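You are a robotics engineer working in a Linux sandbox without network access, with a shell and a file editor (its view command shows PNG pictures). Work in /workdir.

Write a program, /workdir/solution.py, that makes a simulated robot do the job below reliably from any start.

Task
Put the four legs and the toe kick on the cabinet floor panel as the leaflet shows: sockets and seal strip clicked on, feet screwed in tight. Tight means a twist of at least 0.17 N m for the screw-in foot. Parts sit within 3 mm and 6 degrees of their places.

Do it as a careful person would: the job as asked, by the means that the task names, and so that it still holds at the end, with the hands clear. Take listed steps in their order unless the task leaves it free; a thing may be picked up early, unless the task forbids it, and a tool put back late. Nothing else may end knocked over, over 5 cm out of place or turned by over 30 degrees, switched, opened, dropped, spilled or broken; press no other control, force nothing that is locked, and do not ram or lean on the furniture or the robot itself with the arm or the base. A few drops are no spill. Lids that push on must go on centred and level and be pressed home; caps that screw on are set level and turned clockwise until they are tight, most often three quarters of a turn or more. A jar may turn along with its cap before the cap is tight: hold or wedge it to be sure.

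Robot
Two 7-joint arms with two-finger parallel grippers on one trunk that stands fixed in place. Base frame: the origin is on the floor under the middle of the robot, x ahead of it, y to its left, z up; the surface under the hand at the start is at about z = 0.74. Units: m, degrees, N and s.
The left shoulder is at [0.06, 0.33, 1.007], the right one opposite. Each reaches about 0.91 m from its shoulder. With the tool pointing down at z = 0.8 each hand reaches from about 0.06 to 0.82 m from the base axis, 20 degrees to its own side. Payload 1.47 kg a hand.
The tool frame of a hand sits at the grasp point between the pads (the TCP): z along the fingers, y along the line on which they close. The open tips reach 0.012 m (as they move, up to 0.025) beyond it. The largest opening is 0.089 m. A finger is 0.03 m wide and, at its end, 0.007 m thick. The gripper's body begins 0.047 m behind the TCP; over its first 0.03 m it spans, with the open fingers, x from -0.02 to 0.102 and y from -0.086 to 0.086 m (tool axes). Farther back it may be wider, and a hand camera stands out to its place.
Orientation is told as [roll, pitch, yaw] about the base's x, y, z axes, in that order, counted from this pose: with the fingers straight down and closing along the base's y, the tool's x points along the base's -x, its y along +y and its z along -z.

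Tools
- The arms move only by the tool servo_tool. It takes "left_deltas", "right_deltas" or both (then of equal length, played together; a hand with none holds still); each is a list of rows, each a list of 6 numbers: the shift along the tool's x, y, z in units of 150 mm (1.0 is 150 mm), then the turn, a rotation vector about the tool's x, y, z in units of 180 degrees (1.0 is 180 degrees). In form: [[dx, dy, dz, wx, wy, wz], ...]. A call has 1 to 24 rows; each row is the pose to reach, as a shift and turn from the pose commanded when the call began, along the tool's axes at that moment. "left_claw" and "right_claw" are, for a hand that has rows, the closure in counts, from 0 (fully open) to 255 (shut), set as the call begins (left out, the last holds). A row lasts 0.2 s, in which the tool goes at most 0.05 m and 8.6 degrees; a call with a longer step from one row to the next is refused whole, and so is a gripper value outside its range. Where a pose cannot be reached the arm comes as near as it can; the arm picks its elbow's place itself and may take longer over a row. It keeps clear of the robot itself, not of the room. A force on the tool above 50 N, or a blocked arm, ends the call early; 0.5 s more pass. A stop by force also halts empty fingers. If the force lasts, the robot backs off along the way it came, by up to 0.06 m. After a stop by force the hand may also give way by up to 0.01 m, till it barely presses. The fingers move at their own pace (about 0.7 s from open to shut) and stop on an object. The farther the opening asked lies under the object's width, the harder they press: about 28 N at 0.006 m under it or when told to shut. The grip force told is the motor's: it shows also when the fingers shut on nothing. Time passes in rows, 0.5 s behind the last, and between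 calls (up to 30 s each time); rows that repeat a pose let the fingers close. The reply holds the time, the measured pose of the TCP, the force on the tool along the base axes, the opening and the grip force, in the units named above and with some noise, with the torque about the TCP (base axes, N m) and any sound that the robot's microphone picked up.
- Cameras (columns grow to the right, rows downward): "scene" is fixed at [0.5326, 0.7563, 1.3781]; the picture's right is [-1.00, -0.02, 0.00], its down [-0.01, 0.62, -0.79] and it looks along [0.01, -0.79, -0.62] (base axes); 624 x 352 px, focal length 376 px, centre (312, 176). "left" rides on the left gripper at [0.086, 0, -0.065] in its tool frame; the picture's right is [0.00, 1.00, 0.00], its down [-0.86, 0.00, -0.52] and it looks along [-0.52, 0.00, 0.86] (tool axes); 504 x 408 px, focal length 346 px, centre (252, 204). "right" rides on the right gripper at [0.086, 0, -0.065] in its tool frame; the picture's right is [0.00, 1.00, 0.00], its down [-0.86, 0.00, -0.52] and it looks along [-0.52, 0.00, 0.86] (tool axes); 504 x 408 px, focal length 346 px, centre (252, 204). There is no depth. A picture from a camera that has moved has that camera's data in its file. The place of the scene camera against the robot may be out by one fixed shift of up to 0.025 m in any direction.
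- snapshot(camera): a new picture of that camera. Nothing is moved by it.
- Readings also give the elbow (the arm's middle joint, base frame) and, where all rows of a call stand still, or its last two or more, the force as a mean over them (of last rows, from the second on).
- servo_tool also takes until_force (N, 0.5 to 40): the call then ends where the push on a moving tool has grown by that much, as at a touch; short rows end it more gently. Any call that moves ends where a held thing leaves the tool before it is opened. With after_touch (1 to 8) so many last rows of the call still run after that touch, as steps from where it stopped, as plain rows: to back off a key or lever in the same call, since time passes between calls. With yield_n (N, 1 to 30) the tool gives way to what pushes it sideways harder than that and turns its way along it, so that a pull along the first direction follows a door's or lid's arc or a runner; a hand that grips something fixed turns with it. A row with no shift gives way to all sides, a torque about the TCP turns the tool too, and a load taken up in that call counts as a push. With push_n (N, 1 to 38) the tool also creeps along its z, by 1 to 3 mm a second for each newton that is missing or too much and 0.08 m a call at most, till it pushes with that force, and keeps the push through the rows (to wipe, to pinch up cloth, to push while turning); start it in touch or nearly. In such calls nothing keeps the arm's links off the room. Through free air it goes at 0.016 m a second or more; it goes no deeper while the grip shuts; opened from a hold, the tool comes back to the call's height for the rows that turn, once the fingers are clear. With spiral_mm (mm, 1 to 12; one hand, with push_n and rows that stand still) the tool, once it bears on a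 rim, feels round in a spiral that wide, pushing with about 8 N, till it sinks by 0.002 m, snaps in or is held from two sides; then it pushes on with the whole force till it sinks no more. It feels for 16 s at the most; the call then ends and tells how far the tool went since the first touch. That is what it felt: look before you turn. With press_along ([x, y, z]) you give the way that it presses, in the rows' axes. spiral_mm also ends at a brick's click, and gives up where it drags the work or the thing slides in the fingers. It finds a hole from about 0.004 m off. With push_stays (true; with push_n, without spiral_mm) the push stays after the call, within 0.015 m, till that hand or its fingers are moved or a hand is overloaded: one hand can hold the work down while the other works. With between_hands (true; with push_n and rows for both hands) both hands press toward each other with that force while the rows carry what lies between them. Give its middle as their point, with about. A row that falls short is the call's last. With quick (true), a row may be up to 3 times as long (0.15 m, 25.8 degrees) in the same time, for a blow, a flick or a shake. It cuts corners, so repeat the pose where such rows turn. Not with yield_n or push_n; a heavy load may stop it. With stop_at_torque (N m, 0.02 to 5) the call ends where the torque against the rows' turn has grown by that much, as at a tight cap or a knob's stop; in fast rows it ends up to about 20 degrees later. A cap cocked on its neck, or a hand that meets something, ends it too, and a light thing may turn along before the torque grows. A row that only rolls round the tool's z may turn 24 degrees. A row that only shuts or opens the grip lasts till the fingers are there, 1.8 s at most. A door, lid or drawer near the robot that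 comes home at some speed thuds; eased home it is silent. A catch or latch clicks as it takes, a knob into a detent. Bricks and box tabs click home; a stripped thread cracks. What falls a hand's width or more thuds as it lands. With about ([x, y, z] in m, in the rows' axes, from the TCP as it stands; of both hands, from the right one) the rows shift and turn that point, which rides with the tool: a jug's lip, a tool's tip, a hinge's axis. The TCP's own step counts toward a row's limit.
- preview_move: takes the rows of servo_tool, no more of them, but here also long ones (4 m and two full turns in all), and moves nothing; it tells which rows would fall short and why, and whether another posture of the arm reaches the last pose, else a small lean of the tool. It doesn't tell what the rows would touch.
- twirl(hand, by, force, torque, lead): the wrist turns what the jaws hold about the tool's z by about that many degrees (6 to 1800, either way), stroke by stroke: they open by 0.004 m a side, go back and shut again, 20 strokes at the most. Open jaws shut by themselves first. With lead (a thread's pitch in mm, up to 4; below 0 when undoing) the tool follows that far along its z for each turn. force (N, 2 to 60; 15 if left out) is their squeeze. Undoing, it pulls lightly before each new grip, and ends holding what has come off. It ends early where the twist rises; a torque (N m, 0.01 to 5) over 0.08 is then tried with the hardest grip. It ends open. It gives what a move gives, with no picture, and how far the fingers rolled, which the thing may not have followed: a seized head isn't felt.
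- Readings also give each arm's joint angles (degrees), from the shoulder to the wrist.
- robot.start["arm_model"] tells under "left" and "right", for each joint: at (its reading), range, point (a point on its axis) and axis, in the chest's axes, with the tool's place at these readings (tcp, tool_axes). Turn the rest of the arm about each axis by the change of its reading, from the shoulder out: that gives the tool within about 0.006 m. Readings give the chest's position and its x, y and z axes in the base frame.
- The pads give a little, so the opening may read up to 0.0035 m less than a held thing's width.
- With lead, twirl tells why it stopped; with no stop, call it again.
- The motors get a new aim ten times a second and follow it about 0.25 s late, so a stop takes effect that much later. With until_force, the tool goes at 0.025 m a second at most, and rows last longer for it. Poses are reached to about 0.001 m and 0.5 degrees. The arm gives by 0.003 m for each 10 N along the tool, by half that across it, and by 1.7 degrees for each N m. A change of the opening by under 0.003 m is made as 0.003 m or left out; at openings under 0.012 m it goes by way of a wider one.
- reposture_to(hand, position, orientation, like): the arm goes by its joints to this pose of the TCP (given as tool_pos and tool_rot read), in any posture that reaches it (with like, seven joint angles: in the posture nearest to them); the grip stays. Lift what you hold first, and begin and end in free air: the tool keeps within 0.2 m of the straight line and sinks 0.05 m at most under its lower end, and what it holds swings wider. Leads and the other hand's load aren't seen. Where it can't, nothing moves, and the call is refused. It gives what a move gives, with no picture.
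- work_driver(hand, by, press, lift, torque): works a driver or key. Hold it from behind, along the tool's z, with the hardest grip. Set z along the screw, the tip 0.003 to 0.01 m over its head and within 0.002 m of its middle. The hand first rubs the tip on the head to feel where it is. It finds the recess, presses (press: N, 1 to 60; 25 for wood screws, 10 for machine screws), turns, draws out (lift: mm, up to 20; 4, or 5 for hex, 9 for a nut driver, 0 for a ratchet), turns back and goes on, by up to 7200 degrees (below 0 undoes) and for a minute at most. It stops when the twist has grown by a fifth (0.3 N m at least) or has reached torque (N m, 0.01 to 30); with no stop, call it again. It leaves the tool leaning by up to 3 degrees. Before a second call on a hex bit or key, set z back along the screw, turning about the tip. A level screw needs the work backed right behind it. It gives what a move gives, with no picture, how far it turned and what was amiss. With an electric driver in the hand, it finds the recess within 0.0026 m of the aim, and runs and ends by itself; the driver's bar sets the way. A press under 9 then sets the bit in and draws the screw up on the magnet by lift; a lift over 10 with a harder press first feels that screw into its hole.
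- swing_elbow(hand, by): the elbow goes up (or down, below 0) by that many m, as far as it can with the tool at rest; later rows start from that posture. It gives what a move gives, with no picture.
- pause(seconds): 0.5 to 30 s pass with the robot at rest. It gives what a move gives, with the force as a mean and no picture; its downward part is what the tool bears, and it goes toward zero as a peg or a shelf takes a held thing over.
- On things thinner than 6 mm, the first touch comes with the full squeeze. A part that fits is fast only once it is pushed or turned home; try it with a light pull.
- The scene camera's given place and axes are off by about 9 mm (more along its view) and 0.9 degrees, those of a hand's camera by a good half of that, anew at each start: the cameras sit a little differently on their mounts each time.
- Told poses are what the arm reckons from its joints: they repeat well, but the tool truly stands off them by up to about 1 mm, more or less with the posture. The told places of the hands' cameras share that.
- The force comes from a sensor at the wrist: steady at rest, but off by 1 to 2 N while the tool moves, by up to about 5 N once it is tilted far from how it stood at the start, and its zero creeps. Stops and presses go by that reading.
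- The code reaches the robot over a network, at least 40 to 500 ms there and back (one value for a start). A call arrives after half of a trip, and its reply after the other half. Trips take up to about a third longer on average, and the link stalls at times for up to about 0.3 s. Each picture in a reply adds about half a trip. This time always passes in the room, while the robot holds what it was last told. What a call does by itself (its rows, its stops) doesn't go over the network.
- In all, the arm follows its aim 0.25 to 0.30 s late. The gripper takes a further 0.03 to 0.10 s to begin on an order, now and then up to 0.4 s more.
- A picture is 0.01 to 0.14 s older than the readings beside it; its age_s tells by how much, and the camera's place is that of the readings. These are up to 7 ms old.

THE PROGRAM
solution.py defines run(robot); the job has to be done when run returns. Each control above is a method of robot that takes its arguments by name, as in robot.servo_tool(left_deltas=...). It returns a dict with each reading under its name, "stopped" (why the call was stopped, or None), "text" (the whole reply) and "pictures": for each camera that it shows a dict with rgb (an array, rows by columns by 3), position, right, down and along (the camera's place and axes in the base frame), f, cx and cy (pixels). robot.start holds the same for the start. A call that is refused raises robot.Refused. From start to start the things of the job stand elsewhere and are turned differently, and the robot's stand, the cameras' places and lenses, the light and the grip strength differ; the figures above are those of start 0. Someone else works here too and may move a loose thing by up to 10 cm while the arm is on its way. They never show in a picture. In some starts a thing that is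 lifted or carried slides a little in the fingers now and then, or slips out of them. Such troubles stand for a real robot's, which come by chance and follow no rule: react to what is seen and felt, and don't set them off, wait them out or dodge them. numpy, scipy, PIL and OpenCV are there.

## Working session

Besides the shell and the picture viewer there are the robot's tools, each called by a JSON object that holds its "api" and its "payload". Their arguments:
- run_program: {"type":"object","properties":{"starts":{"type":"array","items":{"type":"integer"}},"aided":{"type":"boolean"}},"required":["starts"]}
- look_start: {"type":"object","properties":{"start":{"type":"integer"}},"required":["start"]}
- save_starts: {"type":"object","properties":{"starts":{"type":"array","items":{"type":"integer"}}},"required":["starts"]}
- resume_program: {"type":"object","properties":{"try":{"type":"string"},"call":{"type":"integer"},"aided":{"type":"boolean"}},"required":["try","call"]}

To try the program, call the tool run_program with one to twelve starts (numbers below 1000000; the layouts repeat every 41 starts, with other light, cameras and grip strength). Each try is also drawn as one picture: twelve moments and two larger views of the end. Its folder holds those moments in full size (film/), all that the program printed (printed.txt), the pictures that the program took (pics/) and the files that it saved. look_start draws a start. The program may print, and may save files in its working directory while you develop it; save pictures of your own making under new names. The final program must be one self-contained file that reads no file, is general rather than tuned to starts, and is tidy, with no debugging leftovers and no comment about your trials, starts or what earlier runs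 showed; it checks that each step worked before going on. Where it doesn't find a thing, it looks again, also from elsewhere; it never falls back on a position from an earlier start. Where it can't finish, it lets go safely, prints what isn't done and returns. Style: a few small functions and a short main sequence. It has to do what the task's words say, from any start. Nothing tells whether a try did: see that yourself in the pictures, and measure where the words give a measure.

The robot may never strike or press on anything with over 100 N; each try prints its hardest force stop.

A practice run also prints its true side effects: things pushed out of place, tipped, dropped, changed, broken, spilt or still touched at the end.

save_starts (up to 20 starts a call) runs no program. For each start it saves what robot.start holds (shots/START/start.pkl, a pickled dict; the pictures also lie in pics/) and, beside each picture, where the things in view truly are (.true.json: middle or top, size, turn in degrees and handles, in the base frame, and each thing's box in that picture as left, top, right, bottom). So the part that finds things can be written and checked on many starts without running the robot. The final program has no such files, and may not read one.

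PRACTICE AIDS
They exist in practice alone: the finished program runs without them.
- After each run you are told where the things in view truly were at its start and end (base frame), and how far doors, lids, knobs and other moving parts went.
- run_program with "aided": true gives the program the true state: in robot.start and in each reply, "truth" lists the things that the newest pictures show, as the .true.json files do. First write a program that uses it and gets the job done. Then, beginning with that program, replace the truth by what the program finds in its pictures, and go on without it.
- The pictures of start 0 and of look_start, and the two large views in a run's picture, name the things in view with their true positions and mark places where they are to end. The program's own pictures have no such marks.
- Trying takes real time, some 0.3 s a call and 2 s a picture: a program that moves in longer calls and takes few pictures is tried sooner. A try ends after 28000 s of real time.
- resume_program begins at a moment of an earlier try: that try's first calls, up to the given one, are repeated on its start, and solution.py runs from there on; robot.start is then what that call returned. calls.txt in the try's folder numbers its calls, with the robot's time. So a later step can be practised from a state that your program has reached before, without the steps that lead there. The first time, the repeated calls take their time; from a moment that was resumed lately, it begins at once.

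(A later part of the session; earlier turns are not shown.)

```bash
cd /workdir; cat src/a_geom.py src/b_models.py src/c_vision.py
```

```text
"""Assemble the cabinet base: sockets, tubes, clips, feet, toe kick and seal strip.

Each hand calibrates its camera on the holes of the floor panel.  Parts are
found by their outlines and measured by fitting edge models to the pictures,
before the grasp, in the fingers and once more when they are in place.
"""
import itertools
from dataclasses import dataclass

import cv2
import numpy as np
from scipy import ndimage
from scipy.optimize import least_squares
from scipy.spatial.transform import Rotation

inv = np.linalg.inv


class Trouble(Exception):
    """A step did not work; the message says what was seen or felt."""


# ---------------------------------------------------------------- poses

def pose(x=0.0, y=0.0, z=0.0, yaw=0.0, pitch=0.0, roll=0.0):
    result = np.eye(4)
    result[:3, :3] = Rotation.from_euler("xyz", [roll, pitch, yaw], degrees=True).as_matrix()
    result[:3, 3] = x, y, z
    return result


def twist(shift, turn):
    """The pose made of a shift and a rotation vector."""
    result = pose(*shift)
    result[:3, :3] = Rotation.from_rotvec(turn).as_matrix()
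    return result


def apply(frame, points):
    return np.asarray(points, float) @ frame[:3, :3].T + frame[:3, 3]


def turn_of(frame):
    return Rotation.from_matrix(frame[:3, :3]).as_rotvec()


def yaw_of(frame):
    return np.degrees(np.arctan2(frame[1, 0], frame[0, 0]))


def tilt_of(frame):
    return np.degrees(np.arccos(np.clip(frame[2, 2], -1.0, 1.0)))


def distance(a, b):
    return np.linalg.norm(a[:3, 3] - b[:3, 3])


def wrap(angle, period=360.0):
    return (angle + period / 2) % period - period / 2


def unit(vectors):
    return vectors / np.maximum(np.linalg.norm(vectors, axis=-1, keepdims=True), 1e-12)


DOWN = pose(pitch=180.0)


# ---------------------------------------------------------------- shapes

def circle(radius, x=0.0, y=0.0):
    angles = np.linspace(0.0, 2 * np.pi, np.size(radius) if np.ndim(radius) else 36, endpoint=False)
    return np.c_[x + radius * np.cos(angles), y + radius * np.sin(angles)]


def rectangle(width, depth, x=0.0, y=0.0, radius=0.0):
    corners = np.array([[1, 1], [-1, 1], [-1, -1], [1, -1]]) * [width / 2 - radius, depth / 2 - radius]
    angles = np.radians(np.linspace(0, 90, 5 if radius else 1) + 90 * np.arange(4)[:, None])
    arcs = radius * np.stack([np.cos(angles), np.sin(angles)], -1)
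    return (corners[:, None] + arcs).reshape(-1, 2) + [x, y]


def trace(corners, spacing=0.002):
    """Evenly spaced points along a line through the corners, and its direction there."""
    legs = np.diff(corners, axis=0)
    run = np.r_[0.0, np.cumsum(np.linalg.norm(legs, axis=1))]
    count = max(1, round(run[-1] / spacing))
    at = (np.arange(count) + 0.5) * run[-1] / count
    leg = np.searchsorted(run, at) - 1
    directions = unit(legs[leg])
    return np.c_[corners[leg] + directions * (at - run[leg])[:, None], directions]


def rim(outline, z=0.0):
    return trace(np.c_[np.vstack([outline, outline[:1]]), np.full(len(outline) + 1, z)])


class Prism:
    """A convex outline drawn out between two heights."""

    def __init__(self, outline, bottom, top=0.0, sharp=True):
        self.outline, self.bottom, self.top, self.sharp = outline, bottom, top, sharp
        sides = unit(np.roll(outline, -1, axis=0) - outline) @ [[0, -1, 0], [1, 0, 0]]
        self.normals = np.vstack([sides, [0, 0, 1], [0, 0, -1]])
        self.offsets = np.r_[(sides[:, :2] * outline).sum(1), top, -bottom]
        self.corners = np.vstack([np.c_[outline, np.full(len(outline), z)] for z in (bottom, top)])
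        self.rims = np.vstack([rim(outline, top), rim(outline, bottom)])

    def edges(self, eye):
        facing = (self.normals @ eye > self.offsets)[:-2]
        flanks = self.outline[facing != np.roll(facing, 1)]
        return np.vstack([self.rims] + [trace(np.array([[*p, self.bottom], [*p, self.top]])) for p in flanks])

    def hides(self, points, eye):
        room = self.offsets - 0.0003 - points @ self.normals.T
        rate = (eye - points) @ self.normals.T
        at = room / np.where(np.abs(rate) < 1e-12, 1e-12, rate)
        enter = np.where(rate <= -1e-12, at, 0.0).max(1)
        leave = np.where(rate > -1e-12, at, 1.0).min(1)
        return np.maximum(enter, 0.0) < leave

    def gap(self, points):
        return (points @ self.normals.T - self.offsets).max(1).min()


class Shape:
    """Convex solids, and further edges such as the rims of hollows."""

    def __init__(self, prisms, rims=()):
        self.prisms, self.rims = prisms, np.vstack([np.zeros((0, 6)), *rims])
        self.corners = np.vstack([prism.corners for prism in prisms])

    def edges(self, eye):
        return np.vstack([prism.edges(eye) for prism in self.prisms if prism.sharp] + [self.rims])


class Thing:
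    """A shape at a pose."""

    def __init__(self, shape, frame):
        self.shape, self.pose = shape, frame

    def edges(self, eye):
        edges = self.shape.edges(apply(inv(self.pose), eye))
        return np.c_[apply(self.pose, edges[:, :3]), edges[:, 3:] @ self.pose[:3, :3].T]

    def hides(self, points, eye):
        back = inv(self.pose)
        points, eye = apply(back, points), apply(back, eye)
        return np.any([prism.hides(points, eye) for prism in self.shape.prisms], axis=0)

    def gap(self, points):
        points = apply(inv(self.pose), points)
        return min(prism.gap(points) for prism in self.shape.prisms)

    def heights(self):
        z = apply(self.pose, self.shape.corners)[:, 2]
        return z.min(), z.max()


# ---------------------------------------------------------------- the parts
# Every part has its origin in the middle of its top face.  The panel's front is toward its -y.

TABLE = 0.740
LEGS = [(x, y) for y in (-0.055, 0.100) for x in (-0.105, 0.105)]
HOLES = np.array([(x + peg, y, 0.0) for x, y in LEGS for peg in (-0.016, 0.016)])
PANEL = Shape([Prism(rectangle(0.305, 0.300), -0.018)], [rim(circle(0.0046, x, y)) for x, y, _ in HOLES])

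SOCKET = Shape([Prism(circle(0.022), -0.020), Prism(rectangle(0.056, 0.056, radius=0.009), -0.024, -0.020)]
               + [Prism(circle(0.0045, x), -0.035, -0.024, sharp=False) for x in (-0.016, 0.016)],
               [rim(rectangle(0.0242, 0.0242))])
TUBE = Shape([Prism(circle(0.017), -0.055), Prism(rectangle(0.023, 0.023), -0.074, -0.055)], [rim(circle(0.0115))])
CLIP = Shape([Prism(circle(0.022), -0.016), Prism(rectangle(0.006, 0.010, y=-0.026), -0.016),
              Prism(rectangle(0.018, 0.003, y=-0.0325), -0.016)], [rim(circle(0.0175))])
LOBES = circle(0.0243 + 0.0007 * np.cos(np.arange(96) * np.pi / 4))
FOOT = Shape([Prism(circle(0.0238), -0.0145, sharp=False), Prism(circle(0.0098), -0.045, -0.0145)],
             [rim(LOBES), rim(LOBES, -0.0145)])
KICK = Shape([Prism(rectangle(0.300, 0.012), -0.096)]
             + [Prism(rectangle(0.026, 0.008, x, 0.010), -0.080, -0.053) for x in (-0.105, 0.105)])
STRIP = Shape([Prism(rectangle(0.300, 0.018), -0.013)])
BOARD = Thing(Shape([Prism(rectangle(4.0, 4.0), -0.5, sharp=False)]), pose(z=TABLE + 0.020))


@dataclass(eq=False)
class Kind:
    """A kind of part, and how it is handled.  Lengths in m, angles in degrees."""
    name: str
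    shape: Shape
    places: list       # where its tops belong, in the panel's frame
    stored: float      # the height of its top over the table while it is on its board
    symmetry: int      # it fits the same after this turn
    width: float       # between the fingers
    depth: float       # of the fingertips under its top
    holds: list        # the hand's yaw and its shift along the part's x
    entry: float       # it meets its mate this far above its place
    feel: float        # N with which it is led in
    fits: str = "loose"  # or "tight", or "clicks"
    spins: tuple = (0,)  # turns to try where its outline hardly tells them apart


def on_legs(z, count=4):
    return [pose(x, y, z) for x, y in LEGS[:count]]


ALL_ROUND = [(yaw, 0.0) for yaw in range(0, 360, 15)]
SOCKETS = Kind("socket", SOCKET, on_legs(0.024), 0.044, 180, 0.044, 0.017, ALL_ROUND, 0.011, 10.0, "clicks")
TUBES = Kind("tube", TUBE, on_legs(0.079), 0.079, 90, 0.034, 0.030, ALL_ROUND, 0.019, 10.0, "tight", (0, 30, 60))
CLIPS = Kind("clip", CLIP, on_legs(0.040, 2), 0.036, 360, 0.044, 0.013,
             [hold for hold in ALL_ROUND if abs(wrap(hold[0], 180)) >= 45], 0.055, 5.0)
FEET = Kind("foot", FOOT, on_legs(0.119), 0.051, 30, 0.049, 0.022, ALL_ROUND, 0.006, 5.0, spins=(0, 10, 20))
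KICKS = Kind("toe kick", KICK, [pose(0.0, -0.0977, 0.096)], 0.104, 360, 0.012, 0.030,
             [(180, 0.035), (0, -0.035)], 0.024, 4.0, "tight")
STRIPS = Kind("seal strip", STRIP, [pose(0.0, -0.0977, 0.100)], 0.041, 180, 0.018, 0.011,
              [(0, 0.0), (180, 0.0)], 0.009, 5.0, "clicks")
KINDS = SOCKETS, TUBES, CLIPS, FEET, KICKS, STRIPS


class Part(Thing):
    def __init__(self, kind, frame):
        super().__init__(kind.shape, frame)
        self.kind = kind

    def moved(self, motion):
        return Part(self.kind, motion @ self.pose)


def fingertip(opening):
    """How far the fingertips reach beyond the TCP; the fingers swing on 55 mm links."""
    return np.sqrt(0.055 ** 2 - (opening / 2 - 0.009) ** 2) - 0.030


def fingers(tool, opening):
    """The two fingers as things that get in the camera's way."""
    tip = fingertip(opening)
    pad = np.array([[0.009, tip], [-0.009, tip], [-0.016, tip - 0.025], [-0.016, -0.06],
                    [0.016, -0.06], [0.016, tip - 0.025]])
    shape = Shape([Prism(pad, opening / 2 - 0.0005, opening / 2 + 0.008),
                   Prism(pad - [0.0, 0.012], opening / 2, opening / 2 + 0.013),
                   Prism(pad - [0.0, 0.030], opening / 2, opening / 2 + 0.035)])
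    return [Thing(shape, tool @ pose(yaw=yaw, roll=90.0)) for yaw in (0.0, 180.0)]


# ---------------------------------------------------------------- measuring in pictures

def camera_pose(picture):
    frame = pose(*picture["position"])
    axes = np.column_stack([picture["right"], picture["down"], picture["along"]])
    frame[:3, :3] = Rotation.from_matrix(axes).as_matrix()
    return frame


class View:
    """A picture with the pose of its camera, and the things in the hand that block the view."""

    def __init__(self, picture, mount, blockers=()):
        self.rgb = picture["rgb"].astype(np.float32)
        self.smooth = cv2.GaussianBlur(self.rgb, (0, 0), 0.7)
        self.told = camera_pose(picture)
        self.pose = self.told @ mount
        self.focal = picture["f"]
        self.centre = np.array([picture["cx"], picture["cy"]]) - 0.5
        self.blockers = list(blockers)

    @property
    def eye(self):
        return self.pose[:3, 3]

    def project(self, points):
        local = apply(inv(self.pose), points)
        return self.centre + self.focal * local[..., :2] / np.maximum(local[..., 2:], 1e-3)

    def on_level(self, pixels, z):
        rays = np.c_[(pixels - self.centre) / self.focal, np.ones(len(pixels))] @ self.pose[:3, :3].T
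        return self.eye + rays * (z - self.eye[2]) / rays[:, 2:]

    def shows(self, points, others=(), border=4):
        """Which points lie in the picture with nothing in front of them."""
        pixels = self.project(points)
        seen = ((pixels > border) & (pixels < np.array(self.rgb.shape[1::-1]) - 1 - border)).all(1)
        for thing in (*self.blockers, *others):
            if seen.any():
                seen[seen] = ~thing.hides(points[seen], self.eye)
        return seen


def sample(image, pixels):
    pixels = pixels.astype(np.float32)
    rows = pixels.reshape(len(pixels), -1, 2)
    values = cv2.remap(image, rows[..., 0], rows[..., 1], cv2.INTER_LINEAR, borderMode=cv2.BORDER_REPLICATE)
    return values.reshape(pixels.shape[:-1] + image.shape[2:])


def seek_edges(view, pixels, along, reach):
    """Look across each expected edge: how far off the real one lies (px), and how clear it is (0 to 1)."""
    across = along @ [[0, 1], [-1, 0]]
    steps = np.arange(-reach - 3.0, reach + 3.1, 0.5)
    patch = sample(view.smooth, pixels[:, None, None] + steps[:, None, None] * across[:, None, None]
                   + np.linspace(-4, 4, 5)[:, None] * along[:, None, None])
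    profile = patch.mean(2)
    slope = np.linalg.norm(profile[:, 2:] - profile[:, :-2], axis=2)[:, 4:-4]
    grain = ndimage.uniform_filter1d(np.linalg.norm(patch.std(2), axis=2), 3, axis=1)
    calm_side = np.minimum(grain[:, :-10], grain[:, 10:])
    clarity = slope / (2.0 + calm_side + 0.01 * profile[:, 5:-5].sum(2))
    peaks = (slope[:, 1:-1] >= slope[:, :-2]) & (slope[:, 1:-1] > slope[:, 2:])
    merit = peaks * np.minimum(clarity[:, 1:-1], 4.0) / (1 + (steps[6:-6] / reach) ** 2)
    best, rows = merit.argmax(1) + 1, np.arange(len(pixels))
    before, peak, after = (slope[rows, best + k] for k in (-1, 0, 1))
    offset = steps[best + 5] + np.clip(0.25 * (after - before) / (2 * peak - before - after + 1e-6), -0.25, 0.25)
    return offset, np.clip(clarity[rows, best] - 0.5, 0.0, 1.0) * peaks[rows, best - 1]


def edge_errors(view, edges, pivot, reach):
    """Edge offsets, their clarity, and how they change with a shift and a turn about the pivot."""
    points = edges[:, :3]
    pixels = view.project(points)
    along = unit(view.project(points + 1e-4 * edges[:, 3:]) - pixels)
    offset, clarity = seek_edges(view, pixels, along, reach)
    across = along @ [[0, 1], [-1, 0]]
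    by_shift = np.stack([((view.project(points + 1e-5 * axis) - pixels) * across).sum(1) / 1e-5
                         for axis in np.eye(3)], 1)
    return offset, clarity, np.c_[by_shift, np.cross(points - pivot, by_shift)]


def fit(things, views, slack, others=(), axes=np.eye(3), reaches=(8, 5, 3, 2, 2)):
    """Move the things together till their edges lie on those in the pictures.

    slack is how far they may be off along the axes (m) and about them (degrees).
    Returns the first thing's new pose and the share of the visible edges that was found.
    """
    pivot = things[0].pose[:3, 3]
    both = np.kron(np.eye(2), axes)
    prior = both @ np.diag(np.maximum(np.r_[slack[:3], np.radians(slack[3:])], 1e-6) ** -2.0) @ both.T
    seen = []
    for view in views:
        edges = np.vstack([thing.edges(view.eye) for thing in things])
        edges = edges[view.shows(edges[:, :3], (*things, *others))]
        if len(edges):
            seen.append((view, edges))
    if sum(len(edges) for _, edges in seen) < 20:
        return things[0].pose, 0.0
    change, motion = np.zeros(6), np.eye(4)
    for reach in reaches:
        found = [edge_errors(view, np.c_[apply(motion, edges[:, :3]), edges[:, 3:] @ motion[:3, :3].T],
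                             pivot + change[:3], reach) for view, edges in seen]
        offset, clarity, rates = (np.concatenate(column) for column in zip(*found))
        step = np.zeros(6)
        for spread in reach * np.array([1.0, 0.6, 0.4, 0.3, 0.3]):
            weighted = rates.T * 0.25 * clarity / (1 + ((offset - rates @ step) / spread) ** 2) ** 2
            step = np.linalg.solve(weighted @ rates + prior, weighted @ offset - prior @ change)
        change += step
        motion = twist(pivot + change[:3], change[3:]) @ pose(*-pivot)
    support = np.mean(clarity * (np.abs(offset - rates @ step) < 1.0))
    return motion @ things[0].pose, support
```

```bash
cd /workdir; cat src/d_arm.py src/e_panel.py
```

```text
# ---------------------------------------------------------------- the arms

CAMERA = pose(0.087, 0.0, -0.065, yaw=90.0, roll=-31.0)
OPEN = 0.0888
STRETCH = 0.638


def hand_pose(position, yaw, lean=0.0):
    """The tool pointing down, or leaning so that its fingers point to the camera's side."""
    return pose(*position, yaw, lean) @ DOWN


def raised(frame, height):
    return pose(z=height) @ frame


def drawn_back(tool):
    """The pose behind this one from which the camera sees what the fingers work on."""
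    return tool @ pose(z=-0.10)


class Arm:
    """One arm with its gripper and camera."""

    def __init__(self, robot, side):
        self.robot, self.side = robot, side
        self.shoulder = np.add(robot.start["chest position"], robot.start["arm_model"][side]["point"][0])
        self.mount = np.eye(4)
        self.held = None
        self.sounds = []
        self.read(robot.start)
        self.order = self.tool

    def read(self, reply):
        self.tool = pose(*reply[self.side + "_tool_pos"], *reply[self.side + "_tool_rot"][::-1]) @ DOWN
        self.force = np.array(reply[self.side + "_contact_force"])
        self.torque = np.array(reply[self.side + "_ft_torque"])
        self.opening = reply[self.side + "_grip_width"]
        if reply.get("heard"):
            self.sounds.append(str(reply["heard"]))
        return reply

    def stretch(self, tool):
        """The distance from the shoulder to the wrist that this pose needs."""
        offset = tool[:3, 3] - 0.247 * tool[:3, 2] - self.shoulder
        along = offset @ tool[:3, 2]
        return np.hypot(along, np.sqrt(max(offset @ offset - along ** 2, 0.0)) - 0.076)

    def within_reach(self, tool):
        while self.stretch(tool) > STRETCH:
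            tool = pose(*0.002 * unit(self.shoulder - tool[:3, 3])[:2]) @ tool
        return tool

    def easy_yaw(self, position):
        """The yaw at which the last joint stands in the middle of its range."""
        x, y = position[:2] - self.shoulder[:2]
        return np.degrees(np.arctan2(y, x)) + 180.0

    def wind(self, tool):
        return wrap(yaw_of(tool @ DOWN) - self.easy_yaw(tool[:3, 3]))

    def line(self, start, end, step=0.045):
        """Poses from start to end; the wrist turns the way round that its range allows."""
        a, b = (np.r_[tool[:3, 3], self.easy_yaw(tool[:3, 3]) + self.wind(tool),
                      Rotation.from_matrix((tool @ DOWN)[:3, :3]).as_euler("xyz", degrees=True)[1::-1]]
                for tool in (start, end))
        count = int(max(distance(start, end) / step, np.linalg.norm((b - a)[3:]) / 7.5)) + 1
        return [pose(*(a + (b - a) * k / count)) @ DOWN for k in range(1, count + 1)]

    def play(self, poses, opening=None, **options):
        """Run through the poses, in as many calls as that takes; returns why it was stopped, if it was."""
        if opening is not None:
            options[self.side + "_claw"] = int(np.clip(round((OPEN - opening) / 0.000349), 0, 255))
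        for first in range(0, len(poses), 24):
            rows = poses[first:first + 24]
            steps = [inv(self.order) @ tool for tool in rows]
            options[self.side + "_deltas"] = [np.r_[s[:3, 3] / 0.15, turn_of(s) / np.pi].tolist() for s in steps]
            stopped = self.read(self.robot.servo_tool(**options))["stopped"]
            self.follow(rows, stopped)
            if stopped:
                return stopped
        return None

    def follow(self, rows, stopped):
        """Keep track of the commanded pose; a share of the arm's miss is made up for in the next move."""
        if stopped and "line" in stopped:
            self.order = min(rows, key=lambda tool: distance(tool, self.tool))
            self.order = raised(self.order, self.tool[2, 3] - self.order[2, 3])
        elif stopped:
            self.order = self.tool
        elif np.linalg.norm(self.force) > 4.0:
            self.order = rows[-1]
        else:
            miss = inv(rows[-1]) @ self.tool
            share = 0.4 if np.linalg.norm(miss[:3, 3]) < 0.003 else 1.0
            self.order = rows[-1] @ twist(share * miss[:3, 3], share * turn_of(miss))

    def move(self, tool, step=0.045, **options):
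        return self.play(self.line(self.order, tool, step), **options)

    def set_fingers(self, opening):
        self.play([self.order], opening)

    def bearing(self, tool, force):
        """The pose to ask for so that a tool that is held up here bears straight down with about this force."""
        inward = unit((self.shoulder - tool[:3, 3]) * [1, 1, 0])
        return pose(*force / 1500 * (0.33 * inward - [0, 0, 1])) @ tool

    def push_down(self, tool, force):
        """Lower the tool to this pose and push there, till it meets this force."""
        beyond = self.bearing(tool, 1.25 * force)
        step = max(0.002, (distance(self.order, tool) + distance(tool, beyond)) / 21)
        if not self.play(self.line(self.order, tool, step) + self.line(tool, beyond, step), until_force=force):
            self.move(self.tool)

    def rub(self, tool, force, radius):
        """Bear down at this pose and go round in a small circle, so that a chamfer can lead the part in."""
        middle = self.bearing(tool, force)
        ring = [pose(*point) @ middle for point in circle(np.full(12, radius))]
        self.play([middle] + ring + ring[:4] + [middle] * 2)
        self.move(pose(*tool[:2, 3], self.tool[2, 3]) @ pose(*-tool[:3, 3]) @ tool)

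    def travel(self, goal, height, opening=None):
        """Go to the goal through free air, crossing over at this height or above."""
        corners = [self.order] + [raised(tool, max(0.0, height - tool[2, 3])) for tool in (self.order, goal)] + [goal]
        path = [self.within_reach(tool) for start, end in zip(corners, corners[1:])
                for tool in self.line(start, end, 0.04)]
        stopped = self.play(path, opening)
        if stopped:
            raise Trouble(f"the {self.side} arm was stopped: {stopped}")

    def park(self):
        place = self.shoulder + [0.24, 0.45 * self.shoulder[1], 0.03]
        return hand_pose(place, 180.0)

    def straighten(self):
        """Go to the parking place with the elbow up and the wrist unwound."""
        frame = self.park() @ DOWN
        self.read(self.robot.reposture_to(hand=self.side, position=frame[:3, 3].tolist(),
                                          orientation=[0.0, 0.0, yaw_of(frame)],
                                          like=[0.0, -30.0, 0.0, 130.0, 0.0, 70.0, 0.0]))
        self.order = self.tool

    def load(self):
        """The held part where it is now."""
        return self.held.moved(self.tool)

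    def snap(self):
        picture = self.robot.snapshot(camera=self.side)["pictures"][self.side]
        return View(picture, self.mount, fingers(self.tool, self.opening))

    def aim(self, target, reach, wind, lean):
        """The pose from which the camera looks at the target."""
        return hand_pose(target, self.easy_yaw(target) + wind, lean) @ pose(*-apply(CAMERA, [0, 0, reach]))

    def look(self, target, reach, wind=0.0, lean=30.0):
        self.travel(self.aim(target, reach, wind, lean), 0.93)
        return self.snap()


# ---------------------------------------------------------------- the panel and the cameras' mounts

def dark_spots(view):
    """The middles of small round dark spots on a bright ground."""
    grey = view.rgb.mean(2)
    ground = cv2.morphologyEx(grey, cv2.MORPH_CLOSE, cv2.getStructuringElement(cv2.MORPH_ELLIPSE, (31, 31)))
    shade = grey / np.maximum(ground, 1.0)
    _, labels, boxes, _ = cv2.connectedComponentsWithStats((shade < 0.6).astype(np.uint8))
    spots = []
    for label, (x, y, width, height, area) in enumerate(boxes):
        inside = min(x, y, grey.shape[1] - x - width, grey.shape[0] - y - height) > 4
        if inside and 0.55 * width * height < area and 10 < area < 600:
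            window = np.s_[y - 4:y + height + 4, x - 4:x + width + 4]
            spot = ndimage.binary_dilation(labels[window] == label, iterations=2)
            around = ndimage.binary_dilation(spot, iterations=2) & ~spot
            if shade[window][around].min() > 0.68 and grey[window][around].mean() > 60:
                weight = spot * np.clip(0.75 - grey[window] / np.median(grey[window][around]), 0.0, 0.35)
                spots.append(np.add(ndimage.center_of_mass(weight)[::-1], [x - 4, y - 4]))
    return np.reshape(spots, (-1, 2))


def match_holes(view, spots, panel, slack):
    """Pair holes with spots, for the shift of the panel within the slack that pairs the most."""
    offsets = view.on_level(spots, panel[2, 3]) - apply(panel, HOLES)[:, None]
    shifts = [np.zeros(3), *offsets[np.linalg.norm(offsets, axis=2) < slack]]
    holes, matches = max((np.nonzero(np.linalg.norm(offsets - shift, axis=2) < 0.009) for shift in shifts),
                         key=lambda pairs: len(pairs[0]))
    return holes, spots[matches]


def find_panel(view):
    """The panel's rough pose from its pattern of holes; its outline tells the front from the back."""
    spots = dark_spots(view)
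    points = view.on_level(spots, TABLE + 0.018)
    best, best_merit = None, 0.0
        if abs(np.linalg.norm(b - a) - 0.210) > 0.010:
            continue
        for hole in HOLES[[0, 1, 4, 5]]:
            guess = pose(*a, np.degrees(np.arctan2(*(b - a)[1::-1]))) @ pose(*-hole)
            count = len(match_holes(view, spots, guess, 0.0)[0])
            if count >= 6 and (best is None or distance(best, guess) > 0.02):
                guess, support = fit([Thing(PANEL, guess)], [view], (0.005, 0.005, 0.005, 0, 0, 2))
                if support > best_merit:
                    best, best_merit = guess, support
    return best


def calibrate(arm, panel):
    """Find how the camera sits on the hand from the holes seen from several sides; returns the panel's pose."""
    middle = apply(panel, HOLES.mean(0))
    sights = []
    for reach, wind, lean in ((0.32, 130, 0), (0.34, 70, 20), (0.24, 20, 45), (0.36, -10, 35),
                              (0.34, -70, 20), (0.30, -130, 0)):
        view = arm.look(middle, reach, wind * np.sign(arm.shoulder[1]), lean)
        sights.append((view, *match_holes(view, dark_spots(view), panel, 0.04)))

    def errors(values):
        misses = []
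        for view, holes, spots in sights:
            view.pose = view.told @ twist(values[:3], values[3:6])
            misses.append(view.project(apply(pose(*values[6:]), HOLES[holes])) - spots)
        return np.r_[np.concatenate(misses).ravel(), values[:3] / 0.03, values[3:6] / 0.05]

    result = least_squares(errors, np.r_[np.zeros(6), panel[:3, 3], yaw_of(panel)], x_scale="jac", loss="cauchy")
    LOG.note("calibrate", arm.side, [len(s[1]) for s in sights], result.x, np.sqrt(np.mean(result.fun ** 2)))  # dev
    if len(result.fun) < 50 or np.percentile(np.abs(result.fun), 90) > 0.8:
        raise Trouble("the holes of the panel do not agree between the pictures")
    arm.mount = twist(result.x[:3], result.x[3:6])
    return pose(*result.x[6:])
```

```bash
cd /workdir; cat src/f_find.py src/g_plan.py
```

```text
# ---------------------------------------------------------------- finding parts

CELL = 0.002


class Map:
    """The views of a stretch of the table, laid on level planes to match outlines in."""

    def __init__(self, views, middle, span):
        self.views, self.fields = views, {}
        steps = np.arange(-span, span, CELL)
        self.grid = np.stack(np.meshgrid(middle[0] + steps, middle[1] + steps, [0.0]), -1)[:, :, 0]
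        self.tones = []
        for view in views:
            red, green, blue = cv2.GaussianBlur(view.rgb, (0, 0), 1.2).transpose(2, 0, 1) + 10.0
            self.tones.append(np.dstack([0.25 * np.log(green), (red - blue) / (red + blue)]))

    def field(self, z):
        """The direction of the edges on this level, as complex numbers of twice its angle."""
        if z not in self.fields:
            total, count = 0.0, 0
            for view, tones in zip(self.views, self.tones):
                pixels = view.project(self.grid + [0.0, 0.0, z])
                by_y, by_x = np.gradient(sample(tones, pixels), axis=(0, 1))
                slopes = (by_y - 1j * by_x) ** 2
                inside = ((pixels > 0) & (pixels < tones.shape[1::-1])).all(2)
                total = total + inside * slopes.sum(2) / (np.abs(slopes).sum(2) + 0.025 ** 2)
                count = count + inside
            self.fields[z] = ndimage.gaussian_filter(total / np.maximum(count, 2), 0.7)
        return self.fields[z]

    def score(self, thing):
        """How well the thing's outline from above fits with its origin over each cell."""
        eye = thing.pose[:3, 3] + [0.0, 0.0, 0.3]
        edges = thing.edges(eye)
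        edges = edges[~thing.hides(edges[:, :3], eye) & (np.abs(edges[:, 5]) < 0.7)]
        cells = np.round(edges[:, 1::-1] / CELL).astype(int)
        size, levels = np.abs(cells).max(), np.round(edges[:, 2] / 0.004) * 0.004
        total = 0.0
        for z in np.unique(levels):
            kernel = np.zeros((2 * size + 1, 2 * size + 1), complex)
            np.add.at(kernel, tuple(cells[levels == z].T + size), (edges[levels == z, 3:5] @ [1, 1j]) ** 2)
            total = total + sum(cv2.filter2D(part(self.field(z)), -1, part(kernel), borderType=cv2.BORDER_CONSTANT)
                                for part in (np.real, np.imag))
        return total / len(edges)

    def matches(self, shape, frames, count):
        """The best places for the shape in any of these attitudes."""
        scores = np.array([self.score(Thing(shape, frame)) for frame in frames])
        best = scores.max(0)
        peaks = np.argwhere(best == ndimage.maximum_filter(best, 15))
        peaks = peaks[np.argsort(-best[tuple(peaks.T)])[:count]]
        return [(best[y, x], pose(*self.grid[y, x]) @ frames[scores[:, y, x].argmax()]) for y, x in peaks]


def find_parts(kind, views, middle, span, known):
    """The parts of this kind that stand in the views and are none of the known things."""
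    small = kind.width > 0.02
    yaws = {SOCKETS: np.arange(-135, -45, 15), TUBES: [0], FEET: [0, 10, 20]}.get(kind, np.arange(0, 360, 10 if small else 1.5))
    frames = [pose(z=TABLE + kind.stored, yaw=yaw) for yaw in yaws]
    found = []
    for score, frame in Map(views, middle, span).matches(kind.shape, frames, len(kind.places) + 2):
        frame, support = fit([Part(kind, frame)], views, (0.003, 0.003, 0.002, 0, 0, 5), [BOARD])
        LOG.note("candidate", kind.name, desc(frame), round(score, 2), round(support, 2))  # dev
        if score + support > 0.92 and all(distance(frame, other.pose) > (0.03 if small else 0.1)
                                           for other in known + found if other.kind is kind):
            found.append(Part(kind, frame))
    return found[:len(kind.places)]


def turn_with_row(tubes):
    """The square ends of the tubes are hidden in their board; they lie along the row that the tubes form."""
    ways = np.array([np.degrees(np.arctan2(*(a.pose - b.pose)[1::-1, 3])) for a, b in itertools.combinations(tubes, 2)])
    if len(ways):
        yaw = min(ways, key=lambda way: np.abs(wrap(ways - way, 90)).sum())
        for tube in tubes:
            tube.pose = pose(*tube.pose[:3, 3], yaw)


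# ---------------------------------------------------------------- choosing the hand and the grip

LEANS = (0, 7, 14, 21, 28)
SPREAD = 0.018


def grip(kind, yaw, shift, lean):
    """The tool's pose in the frame of the part that it holds."""
    height = 0.009 * np.sin(np.radians(lean)) - kind.depth / 2
    return hand_pose([shift, 0.0, height], yaw, lean) @ pose(z=kind.depth / 2 - fingertip(kind.width))


def hand_points(opening):
    """Points on the outside of the fingers, the gripper's body and the camera, in the tool's frame."""
    tip, side = fingertip(opening), opening / 2
    rings = [(0.010, side, tip), (0.010, side + 0.008, tip), (0.016, side + 0.013, tip - 0.025),
             (0.016, side + 0.030, -0.025)] + [(0.020, y, -0.047) for y in np.linspace(0.01, side + 0.042, 5)]
    points = [(a * x, b * y, z) for x, y, z in rings for a in (-1, 0, 1) for b in (-1, 1)]
    return np.array(points + [(x, y, -0.047) for x in (0.04, 0.06, 0.08, 0.102) for y in (-0.02, 0.0, 0.02)])


def strain(arm, tool, kind, obstacles):
    """How awkward this pose is for the arm and the open hand; infinite where it will not do."""
    stretch, wind = arm.stretch(raised(tool, 0.025)), abs(arm.wind(tool))
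    if stretch > STRETCH - 0.004 or wind > 150:
        return np.inf
    points = apply(tool, hand_points(kind.width + SPREAD))
    gap = min((thing.gap(points) for thing in obstacles), default=1.0)
    if gap < 0.003:
        return np.inf
    return (max(0.0, stretch - 0.59) / 0.03) ** 2 + (max(0.0, wind - 100) / 40) ** 2 + (max(0.0, 0.015 - gap) / 0.008) ** 2


def near(things, frame):
    return [thing for thing in things if thing.gap(frame[None, :3, 3]) < 0.13 and thing.pose is not frame]


def turned_places(kind, place):
    return [place @ pose(yaw=yaw) for yaw in range(0, 360, kind.symmetry)]


def best_way(job, kind, place):
    """The cheapest way to bring a part to this place: its cost, the arm, the part, the grip and the part's turn."""
    best = (np.inf,)
    things = job.things()
    around = near(things, job.panel @ place)
    inward = unit(job.panel[:3, 3] - (job.panel @ place)[:3, 3])
    for lean, arm, (yaw, shift) in itertools.product(LEANS, job.arms, kind.holds):
        hold = grip(kind, yaw, shift, lean)
        cost = lean / 7.0 + 0.3 * (arm is not job.busy)
        if cost >= best[0]:
            continue
        tools = [(job.panel @ turned @ hold, turned) for turned in turned_places(kind, place)]
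        putting, turned = min(((strain(arm, tool, kind, around) + 0.5 * (1 + tool[:3, 0] @ inward), turned)
                               for tool, turned in tools), key=lambda option: option[0])
        for part in job.loose:
            if part.kind is kind and cost + putting < best[0]:
                total = cost + putting + strain(arm, part.pose @ hold, kind, near(things, part.pose))
                if total < best[0]:
                    best = total, arm, part, hold, turned
    return best
```

```bash
cd /workdir; cat src/h_job.py src/i_steps.py src/z_main.py
```

```text
# ---------------------------------------------------------------- the state of the work

class Job:
    """What is known about the work: the panel, the parts on it, and the loose parts."""

    def __init__(self, robot):
        self.arms = [Arm(robot, side) for side in ("left", "right")]
        self.busy = self.arms[0]
        self.panel = None
        self.mounted, self.loose = [], []

    def assembly(self):
        return [Thing(PANEL, self.panel)] + [part.moved(self.panel) for part in self.mounted]

    def things(self):
        return self.assembly()[1:] + self.loose

    def vacant(self, kind):
        return [place for place in kind.places
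                if not any(part.kind is kind and distance(part.pose, place) < 0.03 for part in self.mounted)]

    def go(self, arm, goal, opening=None):
        """Take this arm to the goal over everything on the table, after the other has made room."""
        if arm is not self.busy:
            self.go(self.busy, self.busy.park())
            self.busy.straighten()
            self.busy = arm
        hang = arm.tool[2, 3] - arm.load().heights()[0] if arm.held else 0.0
        top = max([TABLE + KICKS.stored] + [part.heights()[1] for part in self.things()])
        arm.travel(goal, top + max(hang, 0.025) + 0.03, opening)

    def look(self, arm, tool):
        self.go(arm, tool, None if arm.held else OPEN)
        return arm.snap()


def set_up(job):
    """Find the panel, and calibrate each camera on it before that hand looks over its board."""
    for arm in job.arms:
        arm.straighten()
    for arm in job.arms:
        for x, y in (0.54, 0.02), (0.44, 0.0), (0.60, 0.12), (0.58, -0.12), (0.42, 0.12), (0.42, -0.12):
            if job.panel is None:
                job.panel = find_panel(job.look(arm, arm.aim(np.array([x, y, TABLE]), 0.46, 20.0, 30.0)))
        if job.panel is None:
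            raise Trouble("the floor panel was not found")
        job.go(arm, arm.park())
        job.panel = calibrate(arm, job.panel)
        side = np.sign(arm.shoulder[1])
        middle = job.panel[:3, 3] + [-0.015, 0.31 * side, 0.0]
        views = [job.look(arm, arm.aim(middle, 0.40, wind * side, lean)) for wind, lean in ((-70, 25), (0, 15), (70, 15))]
        for kind in (SOCKETS, CLIPS, KICKS) if side > 0 else (TUBES, FEET, STRIPS):
            job.loose += find_parts(kind, views, middle, 0.28, job.loose)
    turn_with_row([part for part in job.loose if part.kind is TUBES])


def best_fit(part, frames, views, slack, others=(), axes=np.eye(3)):
    """The best of the fits that start at these poses; other turns of the part have to be clearly better."""
    fits = [(*fit([Part(part.kind, frame @ pose(yaw=spin))], views, slack, others, axes), spin)
            for frame in frames for spin in part.kind.spins]
    return max(fits, key=lambda result: result[1] - 0.05 * bool(result[2]))[:2]


def measure_loose(job, part, views):
    others = [BOARD] + near(job.things(), part.pose)
    frame, support = best_fit(part, [part.pose], views, (0.003, 0.003, 0.001, 0, 0, 3), others)
    LOG.note("loose", part.kind.name, desc(inv(part.pose) @ frame), round(support, 2))  # dev
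    LOG.draw(views[-1], [Part(part.kind, frame)], others, "loose %.2f" % support)  # dev
    if support < 0.4:
        raise Trouble(f"the {part.kind.name} is not where it was")
    part.pose = frame


def measure_held(arm, view):
    """Fit the held part, which may have slid or turned between the fingers."""
    kind, load = arm.held.kind, arm.load()
    slack, axes = (0.002, 0.001, 0.002, 0.5, 2, 2), arm.tool[:3, :3]
    frame, support = best_fit(load, [load.pose, raised(load.pose, -0.003)], [view], slack, axes=axes)
    if support < 0.6:
        grasp = arm.tool @ pose(z=fingertip(kind.width) - kind.depth / 2)
        starts = [grasp @ pose(x, 0.0, z, pitch=pitch) @ inv(grasp) @ load.pose for x in (-0.005, 0.0, 0.005)
                  for z in np.arange(-0.008, kind.depth, 0.004) for pitch in (-16, -8, 0, 8, 16)]
        wide = best_fit(load, starts, [view], slack, axes=axes)
        LOG.note("held-wide", round(support, 2), round(wide[1], 2), desc(inv(frame) @ wide[0]))  # dev
        if wide[1] > support + 0.05:
            frame, support = wide
    LOG.note("held", kind.name, "in tool", desc(inv(arm.tool) @ frame @ DOWN), "moved", desc(inv(load.pose) @ frame), round(support, 2))  # dev
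    LOG.draw(view, [Part(kind, frame)], [], "held %.2f" % support)  # dev
    if support < 0.35:
        raise Trouble(f"the {kind.name} is not seen between the fingers")
    arm.held.pose = inv(arm.tool) @ frame


def measure_panel(job, arm, view):
    """Fit the panel with all that is on it; returns its pose as this view has it."""
    others = job.loose + ([arm.load()] if arm.held else [])
    frame, support = fit(job.assembly(), [view], (0.003, 0.003, 0.001, 0.1, 0.1, 1), others)
    if support < 0.55:
        wide = fit(job.assembly(), [view], (0.01, 0.01, 0.001, 0.1, 0.1, 3), others, reaches=(20, 14, 8, 5, 3, 2, 2))
        LOG.note("wide", round(support, 2), round(wide[1], 2))  # dev
        frame, support = max((frame, support), wide, key=lambda result: result[1])
    LOG.note("panel", desc(frame), round(support, 2))  # dev
    LOG.draw(view, [Thing(PANEL, frame)] + [part.moved(frame) for part in job.mounted], others, "panel %.2f" % support)  # dev
    if support < 0.4:
        raise Trouble("the panel is not where it was")
    job.panel = pose(*frame[:3, 3], yaw_of(frame))
    return frame


def measure_goal(job, arm, view, place):
    """Where the held part has to go, from the panel and the part that takes it."""
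    panel = measure_panel(job, arm, view)
    goal = pose(*(panel @ place)[:3, 3], yaw_of(panel @ place))
    mate = {TUBES: SOCKETS, CLIPS: TUBES, FEET: TUBES, STRIPS: KICKS}.get(arm.held.kind)
    parts = [part.moved(panel) for part in job.mounted]
    for part in parts:
        if part.kind is mate and np.linalg.norm((part.pose - goal)[:2, 3]) < 0.02:
            others = [arm.load()] + near(parts, part.pose)
            frame, support = fit([part], [view], (0.001, 0.001, 0.0003, 0, 0, 0.5), others, reaches=(3, 2, 2))
            LOG.note("mate", desc(inv(part.pose) @ frame), round(support, 2))  # dev
            goal = pose(*frame[:2, 3], goal[2, 3], yaw_of(goal) + wrap(yaw_of(frame) - yaw_of(part.pose)))
    return goal


# ---------------------------------------------------------------- handling the parts

def pick(job, arm, part, hold):
    kind = part.kind
    measure_loose(job, part, [job.look(arm, drawn_back(part.pose @ hold))])
    tool = part.pose @ hold
    arm.move(raised(tool, kind.depth + 0.01), opening=kind.width + SPREAD)
    if arm.move(tool, step=0.005, until_force=6):
        raise Trouble(f"the fingers met something on the way down to the {kind.name}")
    arm.move(tool)
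    arm.set_fingers(0.0)
    if abs(arm.opening - kind.width) > 0.005:
        raise Trouble(f"the fingers shut to {arm.opening:.3f} m on the {kind.name}")
    job.loose.remove(part)
    arm.held = part.moved(inv(arm.tool))
    arm.held.pose[1, 3] = 0.0
    arm.move(arm.within_reach(raised(arm.order, 0.025)), step=0.008)


def insert(arm, goal):
    """Lower the held part into its place and push it home; tells whether it went in."""
    kind = arm.held.kind
    tool = goal @ inv(arm.held.pose)

    def gap():
        LOG.note("off", desc(inv(goal) @ arm.load().pose))  # dev
        return arm.tool[2, 3] - tool[2, 3]

    def home():
        return bool(arm.sounds) if kind.fits == "clicks" else gap() < 0.0012

    arm.move(raised(tool, kind.entry + 0.012))
    arm.move(raised(tool, kind.entry + 0.003), step=0.004)
    gap()  # dev
    arm.sounds.clear()
    arm.push_down(raised(tool, kind.entry - 0.006), kind.feel)
    for radius in (0.0015, 0.0025, 0.0035):
        if gap() < kind.entry - 0.004:
            break
        arm.rub(raised(tool, gap()), kind.feel, radius)
    if gap() > kind.entry - 0.004:
        return False
    tool = pose(*(arm.tool - tool)[:2, 3]) @ tool
    for force in (kind.feel,) if kind.fits == "loose" else (20.0, 29.0, 38.0):
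        arm.push_down(tool, force)
        if home():
            return gap() < 0.002
    return False


def seat(job, arm, place, hold):
    """Put the held part in its place; where it does not go in, look again and try anew."""
    kind = arm.held.kind
    for _ in range(4):
        view = job.look(arm, drawn_back(job.panel @ place @ hold))
        measure_held(arm, view)
        place = min(turned_places(kind, place),
                    key=lambda turned: abs(wrap(yaw_of(job.panel @ turned) - yaw_of(arm.load().pose))))
        hold = inv(arm.held.pose)
        if insert(arm, measure_goal(job, arm, view, place)):
            return place
        arm.move(raised(arm.order, kind.entry + 0.005), step=0.008)
    raise Trouble(f"the {kind.name} does not go in")


def release(arm):
    part, arm.held = arm.load(), None
    arm.set_fingers(min(OPEN, part.kind.width + SPREAD))
    arm.move(arm.within_reach(raised(arm.order, part.kind.depth + 0.008)), step=0.01)
    return part


def check(job, arm, kind, place, tool):
    """Look at a part in its place and note how it sits."""
    view = job.look(arm, drawn_back(tool))
    others = job.things()
    part = Part(kind, place)
    job.mounted.append(part)
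    panel = measure_panel(job, arm, view)
    frame, support = best_fit(part, [panel @ place], [view], (0.002, 0.002, 0.001, 0.5, 0.5, 3), others)
    frame = inv(panel) @ frame
    LOG.note("check", kind.name, desc(inv(place) @ frame), round(support, 2))  # dev
    LOG.draw(view, [Part(kind, panel @ frame)], others, "check %.2f" % support)  # dev
    if support < 0.35 or distance(frame, place) > 0.003:
        raise Trouble(f"the {kind.name} does not sit in its place")
    if kind in (CLIPS, FEET, KICKS):
        part.pose = frame


def mount_one(job, kind):
    _, arm, part, hold, place = max((best_way(job, kind, place) for place in job.vacant(kind)), key=lambda way: way[0])
    LOG.note("=====", kind.name, arm.side, "cost %.1f" % _, desc(part.pose), "->", desc(place), "lean", round(tilt_of(hold @ DOWN)))  # dev
    pick(job, arm, part, hold)
    place = seat(job, arm, place, hold)
    tool = arm.tool
    release(arm)
    check(job, arm, kind, place, tool)
    if kind is FEET:
        tighten(job, job.mounted[-1])


PITCH = 0.005


def screw_stance(job, foot):
    """The arm and the lean that allow the widest strokes, and how far these go to each side."""
    options = []
    for arm, lean in itertools.product(job.arms, LEANS):
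        easy = arm.easy_yaw(foot[:3, 3])
        span = 0
        while span < 120 and arm.stretch(pose(*foot[:3, 3]) @ grip(FEET, easy + span + 20, 0.0, lean)) < STRETCH - 0.008:
            span += 4
        options.append((span - 6 * lean + 10 * (arm is job.busy) - 500 * (span < 30), arm, lean, span))
    return max(options, key=lambda option: option[0])[1:]


def tighten(job, foot):
    """Screw the foot in, stroke by stroke."""
    arm, lean, span = screw_stance(job, job.panel @ foot.pose)
    LOG.note("----- screw", arm.side, lean, span)  # dev
    easy = arm.easy_yaw((job.panel @ foot.pose)[:3, 3])
    view = job.look(arm, drawn_back(pose(*(job.panel @ foot.pose)[:3, 3]) @ grip(FEET, easy + span, 0.0, lean)))
    top = pose(*(measure_panel(job, arm, view) @ foot.pose)[:3, 3])
    hold = grip(FEET, easy + span, 0.0, lean)
    arm.move(raised(top @ hold, 0.025), opening=FEET.width + SPREAD)

    def turned(angle):
        return top @ pose(z=-PITCH * angle / 360, yaw=-angle) @ inv(top) @ arm.order

    for _ in range(1800 // (2 * span) + 1):
        arm.move(top @ hold)
        arm.move(top @ hold)
        arm.set_fingers(0.0)
        start = arm.tool
        stopped = arm.play([turned(angle) for angle in range(8, 2 * span + 1, 8)], stop_at_torque=0.12)
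        for _ in range(10 if stopped else 0):
            if arm.torque[2] > 0.25:
                break
            arm.play([turned(3)] * 3)
        tight = arm.torque[2] > 0.25
        top = raised(top, arm.tool[2, 3] - start[2, 3] + 0.0003 * arm.force[2])
        arm.set_fingers(FEET.width + SPREAD)
        if tight:
            break
    arm.move(arm.within_reach(raised(arm.order, 0.025)))
    LOG.note("top", desc(inv(job.panel) @ top))  # dev
    job.mounted.remove(foot)
    check(job, arm, FEET, raised(foot.pose, -0.018), arm.tool)


def run(robot):
    robot = Logged(robot)  # dev
    job = LOG.resume(Job, robot)  # dev
    try:
        if job.panel is None:  # dev
            set_up(job)
        for kind in KINDS:
            while job.vacant(kind):
                LOG.save(job)  # dev
                mount_one(job, kind)
    except Trouble as trouble:
        print("Not finished:", trouble)
    for arm in job.arms:
        arm.move(raised(arm.order, 0.03))
    job.go(job.busy, job.busy.park())
```

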